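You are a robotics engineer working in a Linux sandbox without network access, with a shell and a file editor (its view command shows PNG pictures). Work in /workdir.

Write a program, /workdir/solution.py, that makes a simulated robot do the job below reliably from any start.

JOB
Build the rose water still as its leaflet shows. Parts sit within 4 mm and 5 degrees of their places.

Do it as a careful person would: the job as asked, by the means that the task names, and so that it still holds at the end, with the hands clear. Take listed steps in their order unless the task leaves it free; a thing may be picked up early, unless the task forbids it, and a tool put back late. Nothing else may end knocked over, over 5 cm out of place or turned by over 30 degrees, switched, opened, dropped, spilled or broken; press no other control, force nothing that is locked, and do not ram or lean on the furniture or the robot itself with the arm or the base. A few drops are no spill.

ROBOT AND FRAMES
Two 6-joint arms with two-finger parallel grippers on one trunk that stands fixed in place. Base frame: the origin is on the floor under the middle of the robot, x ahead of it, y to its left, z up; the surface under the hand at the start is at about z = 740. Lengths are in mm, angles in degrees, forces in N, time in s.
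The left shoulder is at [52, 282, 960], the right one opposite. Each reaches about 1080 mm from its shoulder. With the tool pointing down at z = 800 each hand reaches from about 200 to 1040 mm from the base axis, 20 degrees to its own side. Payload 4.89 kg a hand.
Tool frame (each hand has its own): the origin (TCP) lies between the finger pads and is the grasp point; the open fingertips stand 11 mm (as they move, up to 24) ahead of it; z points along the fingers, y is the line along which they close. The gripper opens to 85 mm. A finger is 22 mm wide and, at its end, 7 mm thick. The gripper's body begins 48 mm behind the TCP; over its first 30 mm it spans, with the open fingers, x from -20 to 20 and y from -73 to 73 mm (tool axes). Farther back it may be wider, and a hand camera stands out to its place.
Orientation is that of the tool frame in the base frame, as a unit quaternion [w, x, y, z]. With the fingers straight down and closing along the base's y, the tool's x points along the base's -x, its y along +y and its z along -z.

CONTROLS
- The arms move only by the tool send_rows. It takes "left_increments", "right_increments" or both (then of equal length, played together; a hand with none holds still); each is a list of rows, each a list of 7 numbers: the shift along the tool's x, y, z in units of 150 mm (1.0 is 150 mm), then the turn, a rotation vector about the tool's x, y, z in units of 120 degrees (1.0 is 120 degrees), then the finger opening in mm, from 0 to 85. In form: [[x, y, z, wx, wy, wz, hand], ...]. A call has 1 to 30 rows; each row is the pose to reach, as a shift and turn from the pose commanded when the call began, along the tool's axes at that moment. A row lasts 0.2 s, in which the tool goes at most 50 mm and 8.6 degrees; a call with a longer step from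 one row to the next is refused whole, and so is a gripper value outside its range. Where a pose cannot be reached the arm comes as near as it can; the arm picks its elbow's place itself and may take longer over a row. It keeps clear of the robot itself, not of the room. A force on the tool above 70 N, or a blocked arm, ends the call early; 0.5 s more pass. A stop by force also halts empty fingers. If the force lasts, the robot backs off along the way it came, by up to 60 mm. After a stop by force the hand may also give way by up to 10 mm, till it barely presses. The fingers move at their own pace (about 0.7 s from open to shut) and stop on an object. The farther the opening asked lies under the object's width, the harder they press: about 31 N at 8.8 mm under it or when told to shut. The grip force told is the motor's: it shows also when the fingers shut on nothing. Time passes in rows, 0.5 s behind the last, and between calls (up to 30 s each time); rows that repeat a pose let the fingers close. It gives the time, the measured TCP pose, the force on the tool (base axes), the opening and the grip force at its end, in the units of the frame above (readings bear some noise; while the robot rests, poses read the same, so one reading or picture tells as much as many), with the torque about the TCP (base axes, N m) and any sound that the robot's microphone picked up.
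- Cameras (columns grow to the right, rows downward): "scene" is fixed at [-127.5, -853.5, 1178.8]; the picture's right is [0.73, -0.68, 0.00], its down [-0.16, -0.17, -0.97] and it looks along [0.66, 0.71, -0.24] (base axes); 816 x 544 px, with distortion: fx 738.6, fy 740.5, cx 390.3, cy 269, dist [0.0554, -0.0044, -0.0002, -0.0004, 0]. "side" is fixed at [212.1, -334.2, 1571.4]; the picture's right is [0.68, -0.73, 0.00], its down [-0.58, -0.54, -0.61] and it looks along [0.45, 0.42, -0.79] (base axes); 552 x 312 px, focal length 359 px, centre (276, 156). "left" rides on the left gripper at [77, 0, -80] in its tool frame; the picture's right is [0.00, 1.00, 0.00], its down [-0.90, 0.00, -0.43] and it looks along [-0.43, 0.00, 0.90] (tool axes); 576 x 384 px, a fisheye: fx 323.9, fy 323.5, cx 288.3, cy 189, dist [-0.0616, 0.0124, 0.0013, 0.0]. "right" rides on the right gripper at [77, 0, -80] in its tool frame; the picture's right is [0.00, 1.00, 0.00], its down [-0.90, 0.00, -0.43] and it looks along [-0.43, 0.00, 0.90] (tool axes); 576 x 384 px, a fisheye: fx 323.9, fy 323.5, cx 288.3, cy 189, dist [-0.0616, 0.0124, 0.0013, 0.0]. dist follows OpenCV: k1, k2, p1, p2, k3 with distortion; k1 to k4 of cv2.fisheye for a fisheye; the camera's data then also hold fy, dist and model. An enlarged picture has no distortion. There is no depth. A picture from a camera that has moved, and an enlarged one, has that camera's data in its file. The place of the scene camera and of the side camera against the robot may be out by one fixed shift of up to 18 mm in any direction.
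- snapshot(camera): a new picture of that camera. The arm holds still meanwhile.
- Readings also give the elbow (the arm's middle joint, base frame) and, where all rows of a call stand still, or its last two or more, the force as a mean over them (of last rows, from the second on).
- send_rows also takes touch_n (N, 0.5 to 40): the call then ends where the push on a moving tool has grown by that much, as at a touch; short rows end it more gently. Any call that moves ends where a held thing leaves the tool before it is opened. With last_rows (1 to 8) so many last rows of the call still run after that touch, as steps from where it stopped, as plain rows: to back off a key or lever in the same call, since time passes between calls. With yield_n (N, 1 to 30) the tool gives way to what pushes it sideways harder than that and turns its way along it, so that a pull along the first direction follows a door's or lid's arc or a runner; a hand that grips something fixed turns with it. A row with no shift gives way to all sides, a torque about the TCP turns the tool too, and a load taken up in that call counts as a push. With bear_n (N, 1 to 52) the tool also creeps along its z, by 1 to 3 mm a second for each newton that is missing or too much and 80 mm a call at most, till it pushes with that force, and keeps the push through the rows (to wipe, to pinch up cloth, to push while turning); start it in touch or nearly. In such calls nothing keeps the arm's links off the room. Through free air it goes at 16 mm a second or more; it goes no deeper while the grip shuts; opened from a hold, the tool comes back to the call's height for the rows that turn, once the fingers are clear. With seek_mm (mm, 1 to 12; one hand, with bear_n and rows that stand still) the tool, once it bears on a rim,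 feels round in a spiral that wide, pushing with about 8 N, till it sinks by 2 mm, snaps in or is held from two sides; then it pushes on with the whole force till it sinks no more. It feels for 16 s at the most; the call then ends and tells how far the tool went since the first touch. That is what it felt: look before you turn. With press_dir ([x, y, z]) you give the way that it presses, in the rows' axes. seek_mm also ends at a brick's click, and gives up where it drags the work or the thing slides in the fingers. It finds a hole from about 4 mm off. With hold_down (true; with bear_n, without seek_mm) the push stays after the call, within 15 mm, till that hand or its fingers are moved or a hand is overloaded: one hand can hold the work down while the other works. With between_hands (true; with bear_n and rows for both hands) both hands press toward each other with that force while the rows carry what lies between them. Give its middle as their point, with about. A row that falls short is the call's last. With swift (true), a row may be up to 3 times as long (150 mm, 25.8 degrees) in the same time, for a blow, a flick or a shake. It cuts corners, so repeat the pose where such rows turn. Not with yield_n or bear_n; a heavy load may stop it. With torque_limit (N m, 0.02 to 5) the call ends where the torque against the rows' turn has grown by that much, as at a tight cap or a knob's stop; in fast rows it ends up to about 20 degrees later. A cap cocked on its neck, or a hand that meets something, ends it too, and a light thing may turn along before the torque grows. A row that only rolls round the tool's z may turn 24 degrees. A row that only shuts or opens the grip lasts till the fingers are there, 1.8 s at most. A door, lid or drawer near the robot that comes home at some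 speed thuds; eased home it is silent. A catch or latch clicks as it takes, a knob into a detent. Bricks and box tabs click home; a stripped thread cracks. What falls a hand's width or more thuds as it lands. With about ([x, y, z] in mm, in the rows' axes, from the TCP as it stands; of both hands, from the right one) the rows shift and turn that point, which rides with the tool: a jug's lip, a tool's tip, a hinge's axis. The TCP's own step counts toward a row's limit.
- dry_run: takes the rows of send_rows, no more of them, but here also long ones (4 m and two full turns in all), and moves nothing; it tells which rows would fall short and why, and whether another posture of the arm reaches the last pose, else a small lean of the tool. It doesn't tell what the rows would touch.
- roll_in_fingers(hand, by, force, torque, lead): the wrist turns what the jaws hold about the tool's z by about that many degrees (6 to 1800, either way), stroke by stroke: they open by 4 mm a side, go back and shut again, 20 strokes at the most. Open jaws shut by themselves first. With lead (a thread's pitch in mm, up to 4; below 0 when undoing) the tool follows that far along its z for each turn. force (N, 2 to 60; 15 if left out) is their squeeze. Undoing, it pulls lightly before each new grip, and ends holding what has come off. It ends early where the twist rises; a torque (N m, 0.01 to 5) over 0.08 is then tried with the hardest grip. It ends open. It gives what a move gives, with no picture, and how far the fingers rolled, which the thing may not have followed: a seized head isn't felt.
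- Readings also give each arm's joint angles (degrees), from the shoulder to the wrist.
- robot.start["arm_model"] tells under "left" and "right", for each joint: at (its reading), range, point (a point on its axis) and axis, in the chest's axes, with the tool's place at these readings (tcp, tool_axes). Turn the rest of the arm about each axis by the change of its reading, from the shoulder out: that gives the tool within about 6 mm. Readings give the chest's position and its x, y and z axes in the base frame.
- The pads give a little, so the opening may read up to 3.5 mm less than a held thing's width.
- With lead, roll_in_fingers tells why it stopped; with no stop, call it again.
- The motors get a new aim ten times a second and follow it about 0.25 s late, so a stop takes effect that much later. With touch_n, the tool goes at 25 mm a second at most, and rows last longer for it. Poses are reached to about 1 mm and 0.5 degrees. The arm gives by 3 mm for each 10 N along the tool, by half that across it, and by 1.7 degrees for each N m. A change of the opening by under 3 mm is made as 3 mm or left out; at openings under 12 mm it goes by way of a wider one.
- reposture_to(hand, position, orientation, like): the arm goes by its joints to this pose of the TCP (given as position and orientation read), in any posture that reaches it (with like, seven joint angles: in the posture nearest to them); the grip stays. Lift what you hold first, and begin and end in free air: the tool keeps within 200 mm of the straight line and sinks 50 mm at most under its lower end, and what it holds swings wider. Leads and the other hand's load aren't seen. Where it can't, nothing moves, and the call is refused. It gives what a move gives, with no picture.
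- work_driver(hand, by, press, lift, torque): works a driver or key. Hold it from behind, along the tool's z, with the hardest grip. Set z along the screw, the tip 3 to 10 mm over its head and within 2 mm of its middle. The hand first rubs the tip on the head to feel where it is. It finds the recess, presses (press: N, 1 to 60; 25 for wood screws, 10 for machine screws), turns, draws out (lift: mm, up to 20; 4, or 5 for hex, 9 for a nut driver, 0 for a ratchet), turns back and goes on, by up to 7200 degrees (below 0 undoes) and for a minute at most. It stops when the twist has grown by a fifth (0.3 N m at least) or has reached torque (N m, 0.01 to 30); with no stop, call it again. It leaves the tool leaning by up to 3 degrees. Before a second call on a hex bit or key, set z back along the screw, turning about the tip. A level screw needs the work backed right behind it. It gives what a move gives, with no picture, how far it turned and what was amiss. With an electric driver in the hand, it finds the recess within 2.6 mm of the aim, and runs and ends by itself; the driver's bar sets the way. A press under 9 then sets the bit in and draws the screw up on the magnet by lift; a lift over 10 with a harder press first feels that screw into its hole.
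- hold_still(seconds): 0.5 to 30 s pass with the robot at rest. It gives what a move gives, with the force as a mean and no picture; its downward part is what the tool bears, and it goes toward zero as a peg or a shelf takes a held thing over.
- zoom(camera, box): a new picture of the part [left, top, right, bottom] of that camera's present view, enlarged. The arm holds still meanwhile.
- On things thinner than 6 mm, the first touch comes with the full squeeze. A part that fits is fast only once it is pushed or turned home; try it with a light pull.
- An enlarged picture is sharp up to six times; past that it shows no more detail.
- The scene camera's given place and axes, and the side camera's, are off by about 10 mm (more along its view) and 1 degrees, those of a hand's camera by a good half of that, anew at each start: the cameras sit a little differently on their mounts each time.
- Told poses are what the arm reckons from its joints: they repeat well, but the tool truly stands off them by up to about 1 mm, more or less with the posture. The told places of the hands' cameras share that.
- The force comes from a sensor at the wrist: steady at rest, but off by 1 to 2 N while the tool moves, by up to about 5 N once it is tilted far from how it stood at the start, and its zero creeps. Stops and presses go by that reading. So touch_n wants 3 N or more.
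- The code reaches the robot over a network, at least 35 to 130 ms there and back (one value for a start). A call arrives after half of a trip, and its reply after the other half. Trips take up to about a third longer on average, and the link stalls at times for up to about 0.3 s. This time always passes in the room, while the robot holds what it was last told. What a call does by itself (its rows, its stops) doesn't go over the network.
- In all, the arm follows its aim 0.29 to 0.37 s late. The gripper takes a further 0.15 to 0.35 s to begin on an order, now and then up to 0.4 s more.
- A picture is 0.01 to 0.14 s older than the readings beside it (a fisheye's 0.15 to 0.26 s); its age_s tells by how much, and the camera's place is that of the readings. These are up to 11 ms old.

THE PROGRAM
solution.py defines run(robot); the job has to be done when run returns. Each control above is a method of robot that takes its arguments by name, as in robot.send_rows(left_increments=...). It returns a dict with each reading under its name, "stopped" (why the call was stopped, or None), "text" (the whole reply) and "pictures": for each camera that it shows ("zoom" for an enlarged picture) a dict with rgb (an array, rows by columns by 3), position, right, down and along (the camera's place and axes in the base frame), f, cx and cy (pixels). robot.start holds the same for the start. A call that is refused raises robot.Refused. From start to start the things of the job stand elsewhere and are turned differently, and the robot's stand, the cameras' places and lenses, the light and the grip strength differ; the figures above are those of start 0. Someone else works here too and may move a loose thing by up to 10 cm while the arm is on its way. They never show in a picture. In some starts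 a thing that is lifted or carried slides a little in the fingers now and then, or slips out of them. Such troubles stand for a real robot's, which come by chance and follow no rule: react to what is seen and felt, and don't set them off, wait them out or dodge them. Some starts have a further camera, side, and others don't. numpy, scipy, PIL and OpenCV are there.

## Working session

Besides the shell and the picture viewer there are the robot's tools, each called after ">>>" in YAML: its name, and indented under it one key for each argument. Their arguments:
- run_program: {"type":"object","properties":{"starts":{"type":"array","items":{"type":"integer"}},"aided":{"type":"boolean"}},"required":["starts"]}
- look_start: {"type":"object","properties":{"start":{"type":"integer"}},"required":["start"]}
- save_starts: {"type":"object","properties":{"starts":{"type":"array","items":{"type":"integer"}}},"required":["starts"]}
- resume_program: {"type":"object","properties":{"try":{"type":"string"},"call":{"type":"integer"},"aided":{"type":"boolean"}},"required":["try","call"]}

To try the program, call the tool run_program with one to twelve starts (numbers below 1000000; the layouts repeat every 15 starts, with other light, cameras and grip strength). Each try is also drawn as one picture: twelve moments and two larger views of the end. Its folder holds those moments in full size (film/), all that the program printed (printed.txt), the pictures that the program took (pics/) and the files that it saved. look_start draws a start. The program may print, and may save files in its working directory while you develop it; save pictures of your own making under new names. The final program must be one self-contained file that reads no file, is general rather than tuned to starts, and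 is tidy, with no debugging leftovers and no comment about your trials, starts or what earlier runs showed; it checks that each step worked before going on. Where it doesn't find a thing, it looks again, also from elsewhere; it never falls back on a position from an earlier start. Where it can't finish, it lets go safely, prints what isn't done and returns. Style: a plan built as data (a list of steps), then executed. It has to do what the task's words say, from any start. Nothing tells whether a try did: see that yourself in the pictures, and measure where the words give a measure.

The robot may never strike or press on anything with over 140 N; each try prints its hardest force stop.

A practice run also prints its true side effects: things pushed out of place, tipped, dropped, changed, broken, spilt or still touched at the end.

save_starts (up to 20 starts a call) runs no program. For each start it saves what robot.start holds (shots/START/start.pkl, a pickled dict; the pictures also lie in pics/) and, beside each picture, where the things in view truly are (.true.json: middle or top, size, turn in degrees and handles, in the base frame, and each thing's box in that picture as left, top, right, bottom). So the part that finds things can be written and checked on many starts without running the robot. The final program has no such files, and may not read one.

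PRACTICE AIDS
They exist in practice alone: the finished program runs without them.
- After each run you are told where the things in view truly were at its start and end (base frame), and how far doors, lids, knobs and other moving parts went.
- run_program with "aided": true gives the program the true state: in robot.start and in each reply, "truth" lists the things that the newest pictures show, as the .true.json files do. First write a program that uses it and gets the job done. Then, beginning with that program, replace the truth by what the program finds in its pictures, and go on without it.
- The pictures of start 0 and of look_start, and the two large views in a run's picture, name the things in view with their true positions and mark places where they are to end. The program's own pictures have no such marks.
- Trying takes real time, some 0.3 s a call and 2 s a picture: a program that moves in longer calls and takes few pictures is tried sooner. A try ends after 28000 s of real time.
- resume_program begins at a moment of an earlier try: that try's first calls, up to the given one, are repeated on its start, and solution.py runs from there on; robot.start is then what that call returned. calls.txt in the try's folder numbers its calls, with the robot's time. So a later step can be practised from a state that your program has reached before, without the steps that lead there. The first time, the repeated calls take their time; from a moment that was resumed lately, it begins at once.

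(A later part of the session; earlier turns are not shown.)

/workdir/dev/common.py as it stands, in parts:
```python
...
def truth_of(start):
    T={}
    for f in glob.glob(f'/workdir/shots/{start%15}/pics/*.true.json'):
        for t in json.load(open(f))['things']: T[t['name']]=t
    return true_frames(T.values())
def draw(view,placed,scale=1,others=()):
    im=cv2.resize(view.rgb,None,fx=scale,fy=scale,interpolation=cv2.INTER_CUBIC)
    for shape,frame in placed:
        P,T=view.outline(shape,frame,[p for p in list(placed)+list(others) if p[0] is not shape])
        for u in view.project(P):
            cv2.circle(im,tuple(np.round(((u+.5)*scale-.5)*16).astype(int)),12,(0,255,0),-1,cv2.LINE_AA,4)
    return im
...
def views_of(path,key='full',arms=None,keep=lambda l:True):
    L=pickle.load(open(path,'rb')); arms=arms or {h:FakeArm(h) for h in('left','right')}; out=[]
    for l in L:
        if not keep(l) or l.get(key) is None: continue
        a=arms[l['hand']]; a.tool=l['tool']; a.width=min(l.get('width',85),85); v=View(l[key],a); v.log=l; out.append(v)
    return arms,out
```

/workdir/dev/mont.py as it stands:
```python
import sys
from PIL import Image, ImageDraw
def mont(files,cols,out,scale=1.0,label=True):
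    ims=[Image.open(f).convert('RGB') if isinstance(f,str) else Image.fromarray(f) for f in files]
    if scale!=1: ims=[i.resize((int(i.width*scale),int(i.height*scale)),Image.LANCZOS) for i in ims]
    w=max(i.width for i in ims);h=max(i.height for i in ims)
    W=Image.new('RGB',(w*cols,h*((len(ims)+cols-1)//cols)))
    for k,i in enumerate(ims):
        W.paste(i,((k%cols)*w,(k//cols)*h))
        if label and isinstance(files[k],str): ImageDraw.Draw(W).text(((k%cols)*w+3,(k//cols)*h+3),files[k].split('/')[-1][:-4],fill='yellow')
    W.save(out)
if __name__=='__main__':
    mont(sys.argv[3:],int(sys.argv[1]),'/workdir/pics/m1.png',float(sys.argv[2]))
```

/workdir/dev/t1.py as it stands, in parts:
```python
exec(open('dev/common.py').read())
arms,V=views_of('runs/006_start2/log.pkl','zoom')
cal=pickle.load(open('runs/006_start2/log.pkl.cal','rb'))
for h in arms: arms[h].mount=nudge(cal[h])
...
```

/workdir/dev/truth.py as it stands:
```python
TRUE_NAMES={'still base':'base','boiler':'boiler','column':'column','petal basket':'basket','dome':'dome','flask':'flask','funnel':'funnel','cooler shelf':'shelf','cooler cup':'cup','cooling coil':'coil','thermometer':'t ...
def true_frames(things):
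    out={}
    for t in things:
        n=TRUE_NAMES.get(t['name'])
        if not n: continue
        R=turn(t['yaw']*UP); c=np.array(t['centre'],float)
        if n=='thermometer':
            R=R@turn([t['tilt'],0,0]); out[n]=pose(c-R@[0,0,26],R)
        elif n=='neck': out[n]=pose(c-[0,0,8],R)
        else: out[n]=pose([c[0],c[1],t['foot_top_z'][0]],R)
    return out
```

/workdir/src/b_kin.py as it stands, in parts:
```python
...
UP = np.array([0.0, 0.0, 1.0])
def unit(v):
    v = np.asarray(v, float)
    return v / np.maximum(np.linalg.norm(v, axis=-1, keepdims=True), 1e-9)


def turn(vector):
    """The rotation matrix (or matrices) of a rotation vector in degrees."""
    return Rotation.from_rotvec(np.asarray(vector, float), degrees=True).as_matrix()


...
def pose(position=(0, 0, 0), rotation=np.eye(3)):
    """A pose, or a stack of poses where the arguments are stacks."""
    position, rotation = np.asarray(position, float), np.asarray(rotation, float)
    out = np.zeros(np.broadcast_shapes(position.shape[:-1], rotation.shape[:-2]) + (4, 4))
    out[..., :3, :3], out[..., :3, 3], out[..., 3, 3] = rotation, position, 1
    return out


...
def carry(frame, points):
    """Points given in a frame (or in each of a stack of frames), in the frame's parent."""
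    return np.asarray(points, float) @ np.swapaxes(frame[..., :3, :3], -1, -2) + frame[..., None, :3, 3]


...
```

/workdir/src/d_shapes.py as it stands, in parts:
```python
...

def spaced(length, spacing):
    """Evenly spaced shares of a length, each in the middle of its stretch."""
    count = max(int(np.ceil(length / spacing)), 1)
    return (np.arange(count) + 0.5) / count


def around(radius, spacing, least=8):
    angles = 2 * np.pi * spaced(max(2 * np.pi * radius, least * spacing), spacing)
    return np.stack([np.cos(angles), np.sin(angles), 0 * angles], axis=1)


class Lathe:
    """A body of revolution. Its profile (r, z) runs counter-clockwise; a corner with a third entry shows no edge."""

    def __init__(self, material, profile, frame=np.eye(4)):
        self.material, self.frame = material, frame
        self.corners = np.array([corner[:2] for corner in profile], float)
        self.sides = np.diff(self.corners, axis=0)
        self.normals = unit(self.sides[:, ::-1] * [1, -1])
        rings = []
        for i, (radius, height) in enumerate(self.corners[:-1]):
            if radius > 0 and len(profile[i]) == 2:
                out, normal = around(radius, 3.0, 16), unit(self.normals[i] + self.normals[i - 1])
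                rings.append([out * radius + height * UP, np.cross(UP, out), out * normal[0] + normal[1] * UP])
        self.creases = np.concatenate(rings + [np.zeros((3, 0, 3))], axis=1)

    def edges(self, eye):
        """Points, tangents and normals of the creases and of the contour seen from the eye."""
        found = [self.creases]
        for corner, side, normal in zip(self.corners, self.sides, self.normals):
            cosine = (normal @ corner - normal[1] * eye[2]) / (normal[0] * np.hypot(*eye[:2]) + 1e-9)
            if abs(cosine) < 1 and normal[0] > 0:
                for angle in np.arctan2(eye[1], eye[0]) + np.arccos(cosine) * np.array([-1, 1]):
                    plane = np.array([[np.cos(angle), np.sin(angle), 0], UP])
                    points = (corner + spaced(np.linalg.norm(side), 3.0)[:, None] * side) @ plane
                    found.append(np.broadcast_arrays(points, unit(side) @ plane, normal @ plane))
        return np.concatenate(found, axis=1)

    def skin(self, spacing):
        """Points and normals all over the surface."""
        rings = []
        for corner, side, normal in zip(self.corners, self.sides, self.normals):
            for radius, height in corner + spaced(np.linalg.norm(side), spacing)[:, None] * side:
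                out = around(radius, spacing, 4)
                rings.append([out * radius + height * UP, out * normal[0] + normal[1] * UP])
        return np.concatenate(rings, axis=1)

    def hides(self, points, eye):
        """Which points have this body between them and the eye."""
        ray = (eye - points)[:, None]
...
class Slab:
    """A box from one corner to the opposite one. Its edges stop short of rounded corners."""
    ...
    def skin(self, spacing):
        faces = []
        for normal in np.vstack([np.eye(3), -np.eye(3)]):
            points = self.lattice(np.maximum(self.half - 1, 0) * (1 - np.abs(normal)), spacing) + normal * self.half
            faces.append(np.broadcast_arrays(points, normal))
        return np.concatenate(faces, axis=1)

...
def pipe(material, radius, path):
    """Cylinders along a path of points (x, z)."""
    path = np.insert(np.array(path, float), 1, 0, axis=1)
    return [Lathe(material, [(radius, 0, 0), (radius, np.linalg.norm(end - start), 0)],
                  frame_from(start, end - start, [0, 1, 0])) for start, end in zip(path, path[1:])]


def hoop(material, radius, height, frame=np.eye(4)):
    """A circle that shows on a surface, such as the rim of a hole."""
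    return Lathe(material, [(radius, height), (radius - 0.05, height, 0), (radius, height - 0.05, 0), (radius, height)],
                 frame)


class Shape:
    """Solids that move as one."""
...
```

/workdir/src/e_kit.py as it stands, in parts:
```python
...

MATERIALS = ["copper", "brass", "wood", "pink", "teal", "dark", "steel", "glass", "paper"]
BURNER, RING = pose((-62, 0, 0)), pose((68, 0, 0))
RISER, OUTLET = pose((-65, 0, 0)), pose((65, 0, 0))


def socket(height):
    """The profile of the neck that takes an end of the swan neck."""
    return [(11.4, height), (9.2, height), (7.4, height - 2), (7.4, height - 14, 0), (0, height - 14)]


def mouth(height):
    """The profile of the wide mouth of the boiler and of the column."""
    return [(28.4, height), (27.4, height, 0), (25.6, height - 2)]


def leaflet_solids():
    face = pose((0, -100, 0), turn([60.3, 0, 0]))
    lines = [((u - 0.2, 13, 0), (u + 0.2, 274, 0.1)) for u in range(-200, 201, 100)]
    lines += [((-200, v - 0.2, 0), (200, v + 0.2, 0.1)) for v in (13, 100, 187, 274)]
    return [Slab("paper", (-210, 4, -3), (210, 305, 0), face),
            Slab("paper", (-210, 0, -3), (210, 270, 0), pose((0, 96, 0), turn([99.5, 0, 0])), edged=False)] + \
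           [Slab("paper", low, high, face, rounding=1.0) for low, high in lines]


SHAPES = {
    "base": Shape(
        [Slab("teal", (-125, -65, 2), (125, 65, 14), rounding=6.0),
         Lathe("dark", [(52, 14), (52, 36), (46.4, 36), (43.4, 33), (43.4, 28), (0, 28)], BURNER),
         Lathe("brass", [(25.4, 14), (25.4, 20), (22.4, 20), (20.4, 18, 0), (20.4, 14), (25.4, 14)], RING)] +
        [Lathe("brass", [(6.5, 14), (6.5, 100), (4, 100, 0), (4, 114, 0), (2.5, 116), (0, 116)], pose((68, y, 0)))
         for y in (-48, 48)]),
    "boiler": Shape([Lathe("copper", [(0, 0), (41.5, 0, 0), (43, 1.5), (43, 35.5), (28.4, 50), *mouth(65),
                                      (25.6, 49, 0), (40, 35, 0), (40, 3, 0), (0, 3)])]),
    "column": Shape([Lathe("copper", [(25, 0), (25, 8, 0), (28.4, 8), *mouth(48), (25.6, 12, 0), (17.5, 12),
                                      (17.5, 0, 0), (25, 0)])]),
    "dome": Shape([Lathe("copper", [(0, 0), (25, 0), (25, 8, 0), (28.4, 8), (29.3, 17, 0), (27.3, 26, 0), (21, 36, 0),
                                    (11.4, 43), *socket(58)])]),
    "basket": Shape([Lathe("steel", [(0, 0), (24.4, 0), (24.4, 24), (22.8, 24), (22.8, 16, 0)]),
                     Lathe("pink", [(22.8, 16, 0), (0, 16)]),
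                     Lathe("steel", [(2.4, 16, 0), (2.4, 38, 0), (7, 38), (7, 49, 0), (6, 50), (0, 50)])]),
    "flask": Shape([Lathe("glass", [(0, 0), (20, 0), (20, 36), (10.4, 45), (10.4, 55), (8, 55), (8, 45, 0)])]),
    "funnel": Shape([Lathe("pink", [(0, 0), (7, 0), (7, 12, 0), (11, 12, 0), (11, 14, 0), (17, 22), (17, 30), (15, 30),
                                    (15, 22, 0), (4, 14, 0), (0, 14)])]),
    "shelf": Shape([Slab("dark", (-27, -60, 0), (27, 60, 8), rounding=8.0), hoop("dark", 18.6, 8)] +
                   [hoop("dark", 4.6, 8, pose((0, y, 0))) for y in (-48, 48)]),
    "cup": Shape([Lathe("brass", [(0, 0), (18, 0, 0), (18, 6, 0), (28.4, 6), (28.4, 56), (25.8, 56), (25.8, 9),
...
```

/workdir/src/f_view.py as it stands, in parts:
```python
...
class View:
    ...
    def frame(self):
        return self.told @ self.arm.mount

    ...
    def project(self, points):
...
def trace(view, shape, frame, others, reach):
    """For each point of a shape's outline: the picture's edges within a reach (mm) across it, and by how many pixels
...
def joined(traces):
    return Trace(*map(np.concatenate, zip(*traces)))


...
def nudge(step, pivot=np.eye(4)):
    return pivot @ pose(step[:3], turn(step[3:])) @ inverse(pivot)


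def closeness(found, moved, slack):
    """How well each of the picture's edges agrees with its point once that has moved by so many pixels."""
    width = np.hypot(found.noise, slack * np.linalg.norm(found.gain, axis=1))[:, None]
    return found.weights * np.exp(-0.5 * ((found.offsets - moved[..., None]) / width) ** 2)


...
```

View /workdir/pics/m1.png

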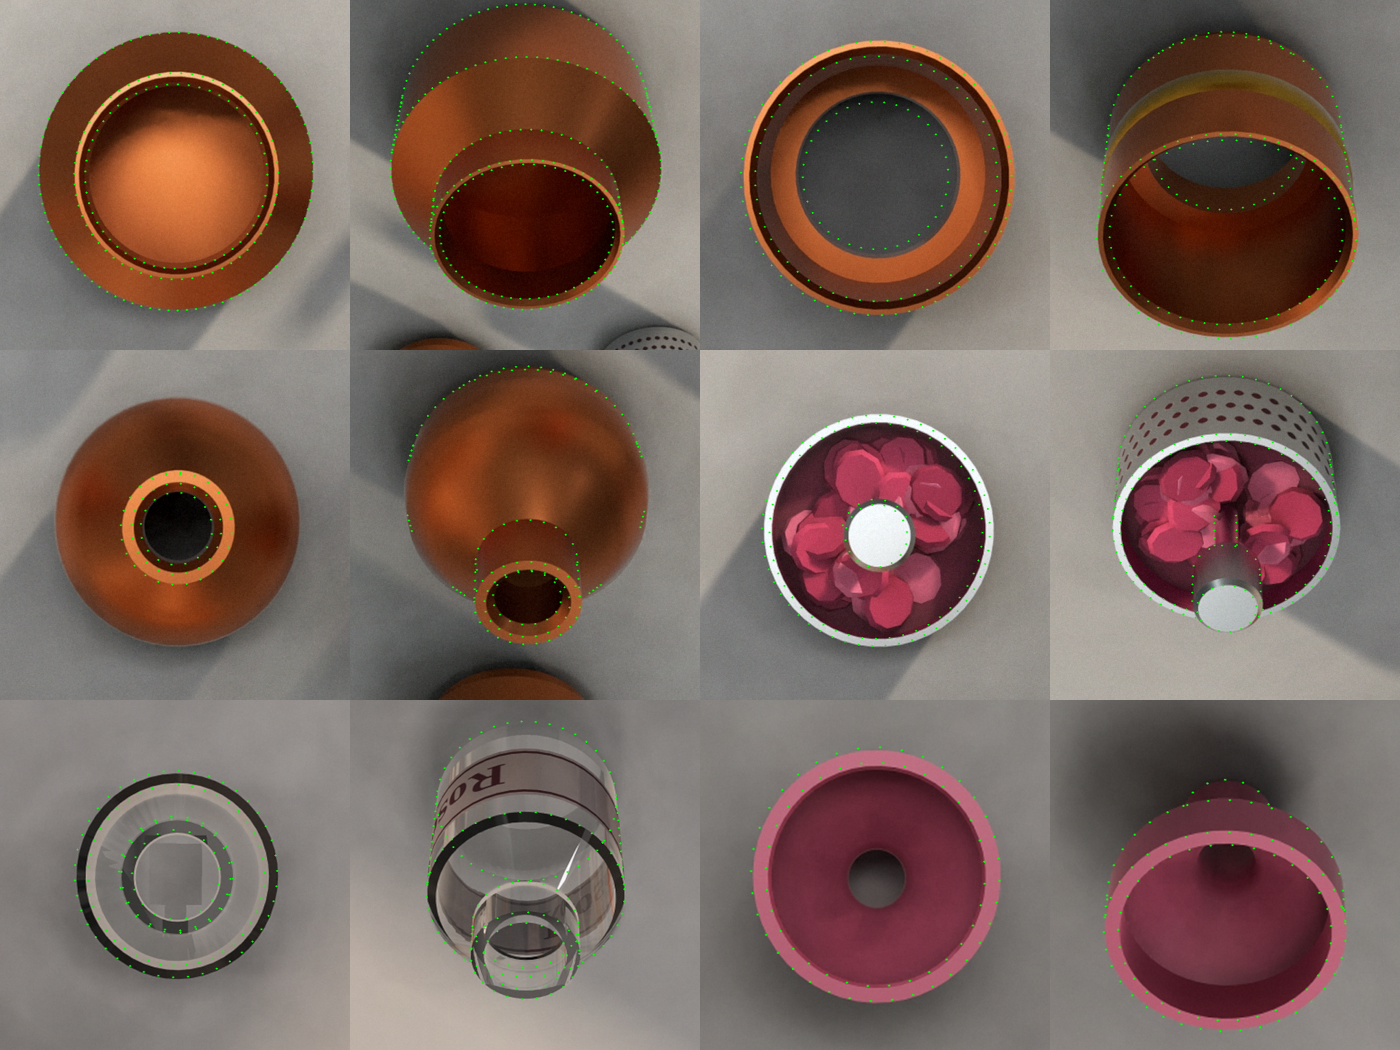

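```bash
cd /workdir && python3 - <<'E'
s=open('src/d_shapes.py').read()
old=s[s.index('class Lathe:'):s.index('    def skin(self, spacing):\n        """Points and normals all')]
new='''class Lathe:
    """A body of revolution. Its profile (r, z) runs counter-clockwise. A corner marked SOFT shows only as a contour."""

    def __init__(self, material, profile, frame=np.eye(4)):
        self.material, self.frame = material, frame
        self.corners = np.array([corner[:2] for corner in profile], float)
        self.sides = np.diff(self.corners, axis=0)
        self.normals = unit(self.sides[:, ::-1] * [1, -1])
        rings, sharp = [np.zeros((4, 0, 3))], []
        for i, (radius, height) in enumerate(self.corners[1:-1]):
            out = around(radius, 3.0, 16)
            rings.append([out * radius + height * UP, np.cross(UP, out)] +
                         [out * normal[0] + normal[1] * UP for normal in self.normals[i:i + 2]])
            sharp += [len(profile[i + 1]) == 2] * len(out)
        self.rings, self.sharp = np.concatenate(rings, axis=1), np.array(sharp, bool)

    def edges(self, eye):
        """Points, tangents and normals of the creases and of the contour seen from the eye."""
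        points, tangents, below, above = self.rings
        grazed = np.sum(below * (eye - points), axis=1) * np.sum(above * (eye - points), axis=1) < 0
        found = [np.array([points, tangents, unit(below + above)])[:, self.sharp | grazed]]
        for corner, side, normal in zip(self.corners, self.sides, self.normals):
            cosine = (normal @ corner - normal[1] * eye[2]) / (normal[0] * np.hypot(*eye[:2]) + 1e-9)
            if abs(cosine) < 1 and normal[0] > 0:
                for angle in np.arctan2(eye[1], eye[0]) + np.arccos(cosine) * np.array([-1, 1]):
                    plane = np.array([[np.cos(angle), np.sin(angle), 0], UP])
                    points = (corner + spaced(np.linalg.norm(side), 3.0)[:, None] * side) @ plane
                    found.append(np.broadcast_arrays(points, unit(side) @ plane, normal @ plane))
        return np.concatenate(found, axis=1)

'''
s=s.replace(old,new)
s=s.replace('''    return Lathe(material, [(radius, height), (radius - 0.05, height, 0), (radius, height - 0.05, 0), (radius, height)],
                 frame)''','''    return Lathe(material, [(radius, height - 0.05), (radius, height), (radius - 0.05, height)], frame)''')
s=s.replace("[(radius, 0, 0), (radius, np.linalg.norm(end - start), 0)]","[(radius, 0), (radius, np.linalg.norm(end - start))]")
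s=s.replace('def spaced(','MATERIALS = ["copper", "brass", "wood", "pink", "teal", "dark", "steel", "glass", "paper"]\nSOFT = "soft"\n\n\ndef spaced(',1)
open('src/d_shapes.py','w').write(s)
import re
k=open('src/e_kit.py').read()
k=k.replace('MATERIALS = ["copper", "brass", "wood", "pink", "teal", "dark", "steel", "glass", "paper"]\n','')
open('src/e_kit.py','w').write(k)
E
cat > dev/t2.py <<'E'
# (r,z) evidence map per part, from per-view aligned close-ups, with the model profile on top
exec(open('dev/common.py').read())
arms,V=views_of('runs/006_start2/log.pkl','zoom')
cal=pickle.load(open('runs/006_start2/log.pkl.cal','rb'))
for h in arms: arms[h].mount=nudge(cal[h])
T=truth_of(2); ims=[]
for spec in sys.argv[1].split(','):
    n,*si=spec.split(':'); S=SHAPES[n]
    vs=[v for v in V if TRUE_NAMES.get(v.log['name'])==n]
    oth=[(SHAPES[k],T[k]) for k in T if k!=n]
    f=fit(S,T[n],vs,oth,np.array([2,2,0.01,0,0,2.])).frame
    F=[fit(S,f,[v],oth,np.array([1,1,0,0,0,0.3])).frame for v in vs]
    for k,sol in enumerate(S.solids):
        if not isinstance(sol,Lathe) or len(sol.corners)<3: continue
        out=[]
        for i,(r,z) in enumerate(sol.corners[1:-1]):
            o=around(r,1.0,32); res=[]
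            for v,fr in zip(vs,F):
                W=fr@sol.frame
                class One:
                    def edges(s,eye):
                        nn=unit(sol.normals[i]+sol.normals[i+1]); return carry(sol.frame,o*r+z*UP),np.cross(UP,o)@sol.frame[:3,:3].T,(o*nn[0]+nn[1]*UP)@sol.frame[:3,:3].T
                    hides=S.hides
                t=trace(v,One(),fr,oth,2.5)
                if len(t.points):
                    rad=unit((t.points-W[:3,3])*[1,1,0]); res.append((t,np.stack([np.sum(t.gain*rad,1),t.gain[:,2]],1)))
            if not res: out.append('(%g,%g) unseen'%(r,z)); continue
            t=joined([a for a,b in res]); J=np.vstack([b for a,b in res])
            g=np.stack(np.meshgrid(np.arange(-1.5,1.51,.1),np.arange(-2,2.01,.1)),-1).reshape(-1,2)
            t=t._replace(noise=t.noise*0+0.7)
            sc=np.concatenate([closeness(t,gg@J.T,0).max(2).mean(1) for gg in np.array_split(g,10)]); b=np.argmax(sc-0.02*np.sum(g**2,1))
            out.append('(%g,%g)%s %.2f->(%.1f,%.1f) %.2f n%d'%(r,z,'' if sol.sharp[np.argmin(np.abs(np.hypot(*sol.rings[0][:,:2].T)-r)+np.abs(sol.rings[0][:,2]-z))] else 's',sc[len(g)//2],r+g[b,0],z+g[b,1],sc[b],len(J)))
        print(n,k,' | '.join(out))
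E
python3 - <<'E'
s=open('/workdir/src/e_kit.py').read()
a=s.index('def socket'); 
new='''def socket(height):
    """The profile of the neck that takes an end of the swan neck."""
    return [(11.4, height), (9.2, height), (7.4, height - 2), (7.4, height - 14, SOFT), (0, height - 14)]


def mouth(height):
    """The profile of the wide mouth of the boiler and of the column."""
    return [(28.4, height), (27.3, height), (25.6, height - 2)]


def leaflet_solids():
    face = pose((0, -100, 0), turn([60.3, 0, 0]))
    lines = [((u - 0.2, 13, 0), (u + 0.2, 274, 0.1)) for u in range(-200, 201, 100)]
    lines += [((-200, v - 0.2, 0), (200, v + 0.2, 0.1)) for v in (13, 100, 187, 274)]
    return [Slab("paper", (-210, 4, -3), (210, 305, 0), face),
            Slab("paper", (-210, 0, -3), (210, 270, 0), pose((0, 96, 0), turn([99.5, 0, 0])), edged=False)] + \\
           [Slab("paper", low, high, face, rounding=1.0) for low, high in lines]


SHAPES = {
    "base": Shape(
        [Slab("teal", (-125, -65, 2), (125, 65, 14), rounding=6.0),
         Lathe("dark", [(52, 14), (52, 36), (46.4, 36), (43.4, 33), (43.4, 28), (0, 28)], BURNER),
         Lathe("brass", [(26, 14), (25.4, 14), (25.4, 20), (22.4, 20), (20.4, 18), (20.4, 14), (20, 14)], RING)] +
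        [Lathe("brass", [(6.5, 14), (6.5, 100), (4, 100, SOFT), (4, 114, SOFT), (2.5, 116), (0, 116)], pose((68, y, 0)))
         for y in (-48, 48)]),
    "boiler": Shape([Lathe("copper", [(0, 0), (41.5, 0, SOFT), (43, 1.5, SOFT), (43, 35.5), (28.4, 50), *mouth(65),
                                      (25.6, 49, SOFT), (40, 35, SOFT), (40, 3, SOFT), (0, 3)])]),
    "column": Shape([Lathe("copper", [(19, 0), (25, 0), (25, 8, SOFT), (28.4, 8), *mouth(48), (25.6, 14), (19, 14),
                                      (19, 0)])]),
    "dome": Shape([Lathe("copper", [(0, 0), (25, 0), (25, 8, SOFT), (28.4, 8, SOFT), (29.3, 17, SOFT), (27.3, 26, SOFT),
                                    (21, 36, SOFT), (11.4, 43), *socket(58)])]),
    "basket": Shape([Lathe("steel", [(0, 0), (24.4, 0), (24.4, 24), (22.8, 24), (22.8, 16)]),
                     Lathe("pink", [(22.8, 16), (0, 16)]),
                     Lathe("steel", [(2.4, 16), (2.4, 38, SOFT), (7, 38), (7, 49, SOFT), (6, 50), (0, 50)])]),
    "flask": Shape([Lathe("glass", [(0, 0), (20, 0), (20, 12), (20, 28), (20, 36), (18.2, 36), (10.4, 45), (10.4, 55), (8, 55), (8, 45), (9, 44)])]),
    "funnel": Shape([Lathe("pink", [(0, 0), (7, 0), (7, 12, SOFT), (11, 12, SOFT), (11, 14, SOFT), (17, 22), (17, 30),
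                                    (15, 30), (15, 22), (5, 14), (5, 0)])]),
    "shelf": Shape([Slab("dark", (-27, -60, 0), (27, 60, 8), rounding=8.0), hoop("dark", 18.6, 8)] +
                   [hoop("dark", 4.6, 8, pose((0, y, 0))) for y in (-48, 48)]),
    "cup": Shape([Lathe("brass", [(0, 0), (18, 0, SOFT), (18, 6, SOFT), (28.4, 6), (28.4, 56), (25.8, 56), (25.8, 9),
                                  (6, 9), (4, 7), (4, 0)])]),
    "coil": Shape([Lathe("copper", [(0, 0), (3.5, 0), (3.5, 20, SOFT), (13, 20), (13, 23), (9, 23)]),
                   Lathe("copper", [(9, 25), (19, 25)]), Lathe("copper", [(19, 65), (9, 65)]),
                   Lathe("copper", [(19, 25), (19, 65)]),
                   Lathe("copper", [(9, 67), (11.4, 67), *socket(84)])]),
    "neck": Shape(
        [Lathe("copper", [(0, -11), (6.8, -11), (6.8, 0)], RISER),
         Lathe("brass", [(6.8, 0), (10.4, 0), (10.4, 4), (9, 4)], RISER),
         Lathe("copper", [(9, 4), (9, 35), (5, 35), (3, 33), (3, 10, SOFT), (0, 10)], RISER),
         Lathe("copper", [(0, -19), (6.8, -19), (6.8, -8)], OUTLET),
         Lathe("brass", [(6.8, -8), (10.4, -8), (10.4, -3), (6, -3)], OUTLET)] +
        pipe("copper", 6, [(-56, 20), (-30, 25.5), (-5, 27.5), (25, 26.5), (55, 22.5), (63, 18), (65, 12), (65, -3)])),
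    "thermometer": Shape([Lathe("steel", [(0, 0), (2.5, 0), (2.5, 34, SOFT), (6, 34), (6, 38, SOFT), (16, 38), (16, 52),
                                          (0, 52)])], spacing=2.0),
    "neck block": Shape([Slab("wood", (-100, -22, 0), (100, 22, 42)),
                         Lathe("wood", [(15, 42), (15, 50), (0, 50)], pose((-80, 0, 0)))]),
    "coil block": Shape([Slab("wood", (-55, -22, 0), (55, 22, 42)), hoop("wood", 4, 42, pose((28, 0, 0)))]),
    "shelf rest": Shape([Slab("wood", (-22, -50, 0), (22, 50, 12), edged=False)]),
    "leaflet": Shape(leaflet_solids(), spacing=8.0),
}
'''
open('/workdir/src/e_kit.py','w').write(s[:a]+new)
E
python3 dev/t2.py base,boiler,column,dome,basket,flask,funnel,shelf,cup,coil,neck;  rm -f pics/m1.png; python3 dev/t1.py base,shelf,cup,coil,neck,thermometer
```

```text
base 1 (52,36) 0.67->(51.9,35.6) 0.72 n3889 | (46.4,36) 0.61->(46.2,35.8) 0.65 n3475 | (43.4,33) 0.52->(43.5,33.1) 0.53 n3180 | (43.4,28) 0.73->(43.3,28.5) 0.78 n2078
base 2 (25.4,14) 0.42->(24.9,14.4) 0.69 n852 | (25.4,20) 0.86->(25.3,20.0) 0.88 n1761 | (22.4,20) 0.72->(22.4,20.0) 0.72 n1582 | (20.4,18) 0.54->(20.7,17.6) 0.59 n1452 | (20.4,14) 0.56->(20.7,14.4) 0.71 n857
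base 3 (6.5,100) 0.43->(6.5,99.5) 0.48 n390 | (4,100)s 0.43->(3.9,99.8) 0.45 n233 | (4,114)s 0.23->(2.6,115.0) 0.51 n352 | (2.5,116) 0.38->(2.6,115.3) 0.49 n384
base 4 (6.5,100) 0.44->(6.6,99.7) 0.47 n393 | (4,100)s 0.47->(3.8,99.7) 0.49 n232 | (4,114)s 0.35->(3.7,113.5) 0.43 n357 | (2.5,116) 0.43->(2.6,115.5) 0.49 n384
boiler 0 (41.5,0)s 0.56->(42.6,1.3) 0.75 n125 | (43,1.5)s 0.34->(42.7,1.4) 0.57 n634 | (43,35.5) 0.42->(42.8,35.6) 0.74 n1263 | (28.4,50) 0.37->(28.5,49.8) 0.59 n450 | (28.4,65) 0.38->(28.4,64.6) 0.69 n1074 | (27.3,65) 0.45->(28.4,64.6) 0.69 n1032 | (25.6,63) 0.44->(25.9,62.6) 0.69 n890 | (25.6,49)s 0.07->(25.9,49.7) 0.55 n522 | (40,35)s 0.08->(40.4,35.7) 0.38 n111 | (40,3)s 0.14->(40.2,3.1) 0.17 n180
column 0 (25,0) 0.20->(25.2,1.0) 0.63 n255 | (25,8) unseen | (28.4,8) 0.40->(28.3,7.8) 0.41 n445 | (28.4,48) 0.65->(28.4,47.9) 0.73 n1074 | (27.3,48) 0.60->(28.4,47.9) 0.73 n1032 | (25.6,46) 0.23->(25.9,45.9) 0.69 n896 | (25.6,14) 0.38->(25.6,13.9) 0.39 n401 | (19,14) 0.17->(19.6,14.1) 0.33 n289
dome 0 (25,0) 0.19->(25.3,1.2) 0.65 n250 | (25,8) unseen | (28.4,8)s 0.43->(28.4,8.0) 0.43 n408 | (29.3,17)s 0.27->(29.2,16.9) 0.33 n729 | (27.3,26)s 0.09->(28.1,26.5) 0.30 n825 | (21,36)s 0.09->(21.4,35.7) 0.13 n662 | (11.4,43) 0.61->(11.5,43.1) 0.64 n210 | (11.4,58) 0.60->(11.5,57.9) 0.67 n432 | (9.2,58) 0.53->(9.1,58.1) 0.72 n348 | (7.4,56) 0.45->(7.3,55.9) 0.65 n257 | (7.4,44)s 0.23->(7.3,43.1) 0.79 n89
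basket 0 (24.4,0) 0.38->(24.5,1.0) 0.64 n310 | (24.4,24) 0.30->(24.6,24.1) 0.73 n713 | (22.8,24) 0.86->(22.8,24.0) 0.86 n656
basket 2 (2.4,38) unseen | (7,38) 0.23->(7.0,37.0) 0.53 n121 | (7,49)s 0.55->(6.0,50.0) 0.64 n220 | (6,50) 0.66->(6.0,50.0) 0.66 n190
flask 0 (20,0) 0.11->(19.9,0.7) 0.22 n882 | (20,12) 0.29->(19.8,12.7) 0.42 n882 | (20,28) 0.28->(20.4,28.3) 0.51 n882 | (20,36) 0.33->(19.8,35.6) 0.54 n882 | (18.2,36) 0.33->(18.1,36.3) 0.57 n805 | (10.4,45) 0.14->(10.6,44.8) 0.38 n462 | (10.4,55) 0.20->(10.4,54.5) 0.52 n462 | (8,55) 0.39->(8.0,54.7) 0.58 n357 | (8,45) 0.12->(8.3,45.0) 0.34 n357
funnel 0 (7,0) 0.33->(7.1,1.0) 0.72 n105 | (7,12) unseen | (11,12)s 0.52->(10.9,11.9) 0.53 n100 | (11,14)s 0.61->(11.2,14.1) 0.64 n54 | (17,22) 0.49->(16.9,21.9) 0.65 n288 | (17,30) 0.57->(16.9,29.9) 0.73 n642 | (15,30) 0.23->(14.8,30.0) 0.84 n570 | (15,22) 0.40->(14.8,22.1) 0.69 n313 | (5,14) 0.16->(4.3,13.5) 0.25 n128
shelf 1 (18.6,8) 0.57->(18.7,7.8) 0.66 n585
shelf 2 (4.6,8) 0.63->(4.6,7.9) 0.65 n160
shelf 3 (4.6,8) 0.58->(4.6,7.7) 0.64 n160
cup 0 (18,0) unseen | (18,6) unseen | (28.4,6) 0.13->(28.3,7.2) 0.65 n253 | (28.4,56) 0.45->(28.3,55.9) 0.72 n537 | (25.8,56) 0.71->(25.7,56.0) 0.83 n489 | (25.8,9) 0.02->(26.0,9.9) 0.37 n55 | (6,9) 0.00->(6.6,9.9) 0.49 n10 | (4,7) unseen
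coil 0 (3.5,0) unseen | (3.5,20) unseen | (13,20) unseen | (13,23) unseen
coil 4 (11.4,67) 0.57->(11.6,67.3) 0.64 n213 | (11.4,84) 0.76->(11.4,84.0) 0.76 n432 | (9.2,84) 0.50->(9.0,84.1) 0.75 n348 | (7.4,82) 0.58->(7.3,81.9) 0.75 n256 | (7.4,70)s 0.21->(7.3,69.3) 0.47 n90
neck 0 (6.8,-11) 0.08->(6.2,-10.3) 0.14 n87
neck 1 (10.4,0) 0.68->(10.4,0.2) 0.72 n148 | (10.4,4) 0.32->(10.5,5.0) 0.62 n164
neck 2 (9,35) 0.54->(8.9,34.7) 0.70 n228 | (5,35) 0.65->(5.0,35.1) 0.66 n128 | (3,33) 0.64->(3.0,32.7) 0.73 n109 | (3,10) unseen
neck 3 (6.8,-19) 0.04->(6.9,-18.8) 0.04 n83
neck 4 (10.4,-8) 0.64->(10.2,-7.9) 0.80 n128 | (10.4,-3) 0.57->(10.4,-3.1) 0.58 n182
[('still base', 'left'), ('still base', 'left'), ('boiler', 'left'), ('column', 'left'), ('column', 'left'), ('dome', 'left'), ('swan neck', 'left'), ('petal basket', 'left'), ('still base', 'right'), ('still base', 'right'), ('flask', 'right'), ('flask', 'right'), ('funnel', 'right'), ('cooler cup', 'right'), ('cooling coil', 'right'), ('cooling coil', 'right'), ('cooler shelf', 'right'), ('thermometer', 'right')] dict_keys(['base', 'boiler', 'column', 'basket', 'dome', 'flask', 'funnel', 'shelf', 'cup', 'coil', 'thermometer', 'neck', 'shelf rest', 'coil block'])
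base 12 [ 0.48  0.7  -0.37] 0.5 10879 0.6 [[0.0, -0.1], [0.4, -0.3], [0.3, -0.8], [-0.0, -0.7], [-0.5, -0.6], [0.4, 0.7], [-0.7, 0.3], [0.1, 0.0], [-0.5, 0.2], [0.1, 0.0], [-0.3, 0.1], [-0.5, 0.3]]
shelf 5 [-0.09  0.55 -0.54] 0.62 817 0.11 [[-0.2, 0.2], [-0.2, 0.1], [0.2, 0.3], [-0.2, -0.3], [-0.7, 0.1]]
cup 3 [ 0.01  0.73 -0.51] 0.61 558 0.1 [[0.0, -0.0], [-0.9, 0.4], [-0.7, -0.4]]
coil 6 [-0.25  0.52 -0.73] 0.52 625 0.14 [[-0.1, -0.5], [-0.6, 0.2], [0.4, 0.8], [-0.3, -1.0], [-1.2, 0.5], [-0.6, -0.2]]
neck 4 [ 0.37 -0.68 -0.3 ] 0.43 974 0.15 [[-0.5, 0.0], [0.2, -0.1], [-0.3, -0.1], [-0.2, 0.2]]
thermometer 5 [-0.13  1.27 -0.47] 0.34 512 0.11 [[0.4, 0.1], [0.2, -0.3], [-0.5, -3.4], [-0.5, -0.6], [0.1, -2.6]]
```

View /workdir/pics/m1.png

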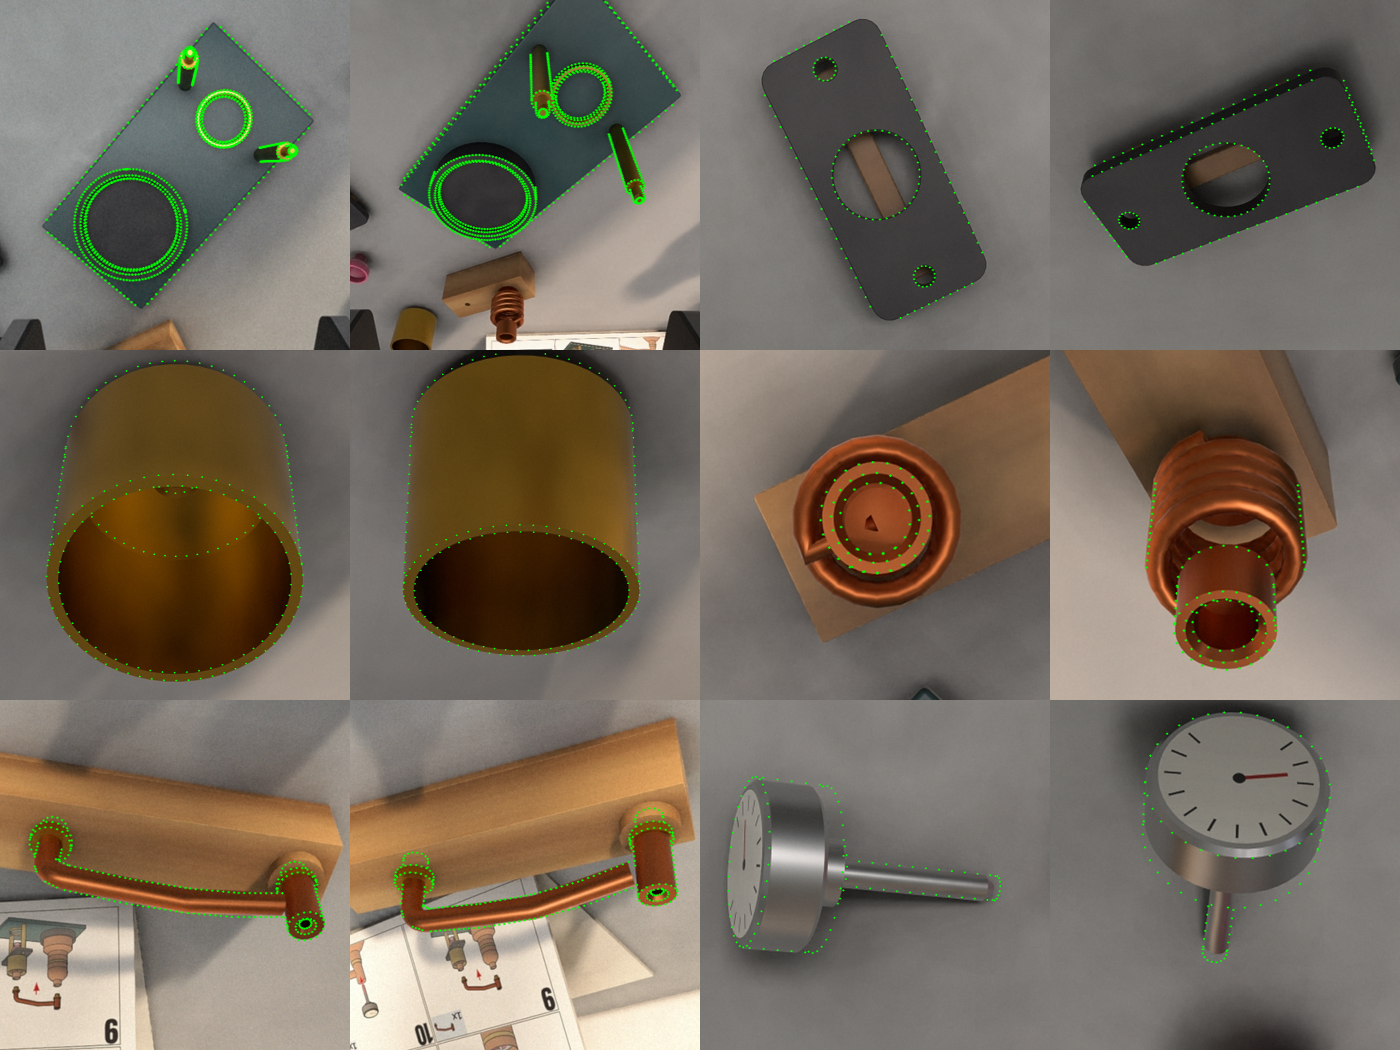

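```bash
cd /workdir && cat > dev/t3.py <<'E'
exec(open('dev/common.py').read())
arms,V=views_of('runs/006_start2/log.pkl','zoom')
cal=pickle.load(open('runs/006_start2/log.pkl.cal','rb'))
for h in arms: arms[h].mount=nudge(cal[h])
T=truth_of(2); T['neck block']=T['neck']@pose((15,0,-50))
def tune(n,build,p,spread,steps=(1,.5,.25,.12)):
    vs=[v for v in V if TRUE_NAMES.get(v.log['name'])==n]; oth=[(SHAPES[k],T[k]) for k in T if k!=n and np.linalg.norm(T[k][:3,3]-T[n][:3,3])<90]
    f=T[n]
    for st in steps:
      for rep in range(2):
        S=build(**p); f=fit(S,f,vs,oth,np.array(spread)).frame
        F=[fit(S,f,[v],oth,np.array([.4,.4,0.1,0,0,0.])).frame for v in vs]
        def score(q):
            S=build(**q); t=joined([trace(v,S,fr,oth,2) for v,fr in zip(vs,F)]); return closeness(t,np.zeros(len(t.points)),st*.6).max(1).mean()
        b=score(p)
        for k in p:
            for d in(st,-st):
                q=dict(p); q[k]=round(p[k]+d,2); s=score(q)
                if s>b+0.001: p,b=q,s; break
      print(n,round(b,3),p,f[:3,3],f[:3,2],flush=True)
    S=build(**p); ims=[]
    for v,fr in list(zip(vs,F))[:4]:
        im=draw(v,[(S,fr)],1,oth); c=v.project(carry(fr,[S.middle]))[0]; r=min(288,int(S.radius*v.focal[0]/np.linalg.norm(v.eye-fr[:3,3])*1.15))
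        c=np.clip(c,r,576-r).astype(int); ims.append(cv2.resize(im[c[1]-r:c[1]+r,c[0]-r:c[0]+r],(350,350),interpolation=cv2.INTER_CUBIC))
    return ims
def th(rs,tc,rc,zc,z0,ch,rd,zd,z1,cb):
    return Shape([Lathe('steel',[(0,0),(rs-tc,0,SOFT),(rs,tc,SOFT),(rs,zc,SOFT),(rc,zc),(rc,z0,SOFT),(16-cb,z0,SOFT),(16,z0+cb),(16,z1-ch),(16-ch,z1),(rd,z1,SOFT),(rd,zd),(0,zd)])],8)
def nk(x0,z0,x1,z1,x2,z2,r):
    return Shape(SHAPES['neck'].solids[:5]+pipe('copper',r,[(-56,z0),(x1,z1),(x2,z2),(65,x0),(65,-3)]),8)
def co(r,z0,z1,rw):
    return Shape([SHAPES['coil'].solids[0],SHAPES['coil'].solids[4],Lathe('copper',[(r-2*rw,z0),(r-rw,z0,SOFT),(r,z0+rw,SOFT),(r,z1-rw,SOFT),(r-.3*rw,z1-.3*rw,SOFT),(r-rw,z1,SOFT),(r-1.7*rw,z1-.3*rw,SOFT),(r-2*rw,z1-rw,SOFT),(r-2*rw,z0)])],8)
def do(r0,r1,z1,r2,z2,r3,z3,r4,z4):
    return Shape([Lathe("copper", [(0, 0), (24, 0,SOFT),(25,1,SOFT), (25, 8, SOFT), (r0, 8, SOFT), (r1, z1, SOFT), (r2, z2, SOFT),(r3,z3,SOFT),(r4,z4, SOFT), (11.4, 43), *socket(58)])],8)
ims=tune('thermometer',th,dict(rs=2.5,tc=1,rc=6,zc=36,z0=40,ch=1,rd=14,zd=52.1,z1=52,cb=.3),[1,1,1,2,2,2.])
ims+=tune('neck',nk,dict(x0=18,z0=20.5,x1=-3,z1=28,x2=62,z2=22,r=6),[1,1,.3,0,0,1.])
ims+=tune('coil',co,dict(r=19.5,z0=25,z1=64,rw=2.5),[1,1,.3,0,0,0.])[:2]
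ims+=tune('dome',do,dict(r0=28.4,r1=29.3,z1=17,r2=27.3,z2=26,r3=24.5,z3=31.5,r4=19,z4=38),[1,1,.3,0,0,0.])[1:3]
mont(ims,4,'pics/m1.png')
E
rm -f pics/m1.png; time python3 dev/t3.py
```

```text
thermometer 0.689 {'rs': 2.5, 'tc': 2, 'rc': 6, 'zc': 38, 'z0': 40, 'ch': 1, 'rd': 14, 'zd': 52.1, 'z1': 52, 'cb': 1.3} [ 792.91 -343.99  741.35] [-0.08 -0.94  0.32]
thermometer 0.648 {'rs': 2.5, 'tc': 2, 'rc': 6.5, 'zc': 38, 'z0': 40, 'ch': 1, 'rd': 14, 'zd': 52.1, 'z1': 52, 'cb': 1.3} [ 792.92 -343.96  741.34] [-0.08 -0.94  0.32]
thermometer 0.626 {'rs': 2.5, 'tc': 2, 'rc': 6.5, 'zc': 37.75, 'z0': 39.75, 'ch': 1, 'rd': 14, 'zd': 52.1, 'z1': 52, 'cb': 1.3} [ 792.87 -344.03  741.41] [-0.08 -0.94  0.32]
thermometer 0.618 {'rs': 2.62, 'tc': 2, 'rc': 6.5, 'zc': 37.75, 'z0': 39.75, 'ch': 1.12, 'rd': 14, 'zd': 52.1, 'z1': 52, 'cb': 1.18} [ 792.87 -344.07  741.4 ] [-0.08 -0.94  0.32]
neck 0.689 {'x0': 17, 'z0': 19.5, 'x1': -2, 'z1': 28, 'x2': 62, 'z2': 22, 'r': 6} [883.48 284.33 789.69] [0. 0. 1.]
neck 0.66 {'x0': 16.5, 'z0': 19.5, 'x1': -1.5, 'z1': 28.5, 'x2': 62, 'z2': 21.5, 'r': 5.5} [883.17 284.39 789.71] [-0.  0.  1.]
neck 0.616 {'x0': 16.75, 'z0': 19.5, 'x1': -1.5, 'z1': 28.25, 'x2': 62, 'z2': 21.75, 'r': 5.5} [883.17 284.41 789.76] [-0.  0.  1.]
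neck 0.6 {'x0': 16.75, 'z0': 19.5, 'x1': -1.5, 'z1': 28.13, 'x2': 62, 'z2': 21.87, 'r': 5.5} [883.15 284.4  789.79] [-0.  0.  1.]
coil 0.752 {'r': 19.5, 'z0': 24, 'z1': 62, 'rw': 2.5} [ 798.73 -119.5   761.25] [ 0. -0.  1.]
coil 0.695 {'r': 19.5, 'z0': 24, 'z1': 61.5, 'rw': 2.5} [ 798.75 -119.49  761.28] [ 0. -0.  1.]
coil 0.645 {'r': 19.5, 'z0': 24, 'z1': 61.5, 'rw': 2.75} [ 798.75 -119.49  761.26] [ 0. -0.  1.]
coil 0.622 {'r': 19.5, 'z0': 24, 'z1': 61.62, 'rw': 2.75} [ 798.75 -119.49  761.26] [ 0. -0.  1.]
dome 0.784 {'r0': 28.4, 'r1': 29.3, 'z1': 17, 'r2': 28.3, 'z2': 26, 'r3': 24.5, 'z3': 31.5, 'r4': 19, 'z4': 38} [731.75 310.2  739.7 ] [-0.  0.  1.]
dome 0.746 {'r0': 28.4, 'r1': 29.3, 'z1': 16.5, 'r2': 28.3, 'z2': 26, 'r3': 24.5, 'z3': 31.5, 'r4': 19, 'z4': 38} [731.73 310.22 739.7 ] [-0. -0.  1.]
dome 0.71 {'r0': 28.4, 'r1': 29.05, 'z1': 16.75, 'r2': 28.3, 'z2': 26, 'r3': 24.5, 'z3': 31.5, 'r4': 19, 'z4': 38} [731.72 310.21 739.72] [ 0. -0.  1.]
dome 0.689 {'r0': 28.4, 'r1': 29.05, 'z1': 16.75, 'r2': 28.3, 'z2': 26.12, 'r3': 24.5, 'z3': 31.5, 'r4': 19, 'z4': 38} [731.72 310.2  739.71] [ 0. -0.  1.]
real	0m21.257s
user	0m21.741s
sys	0m1.335s
```

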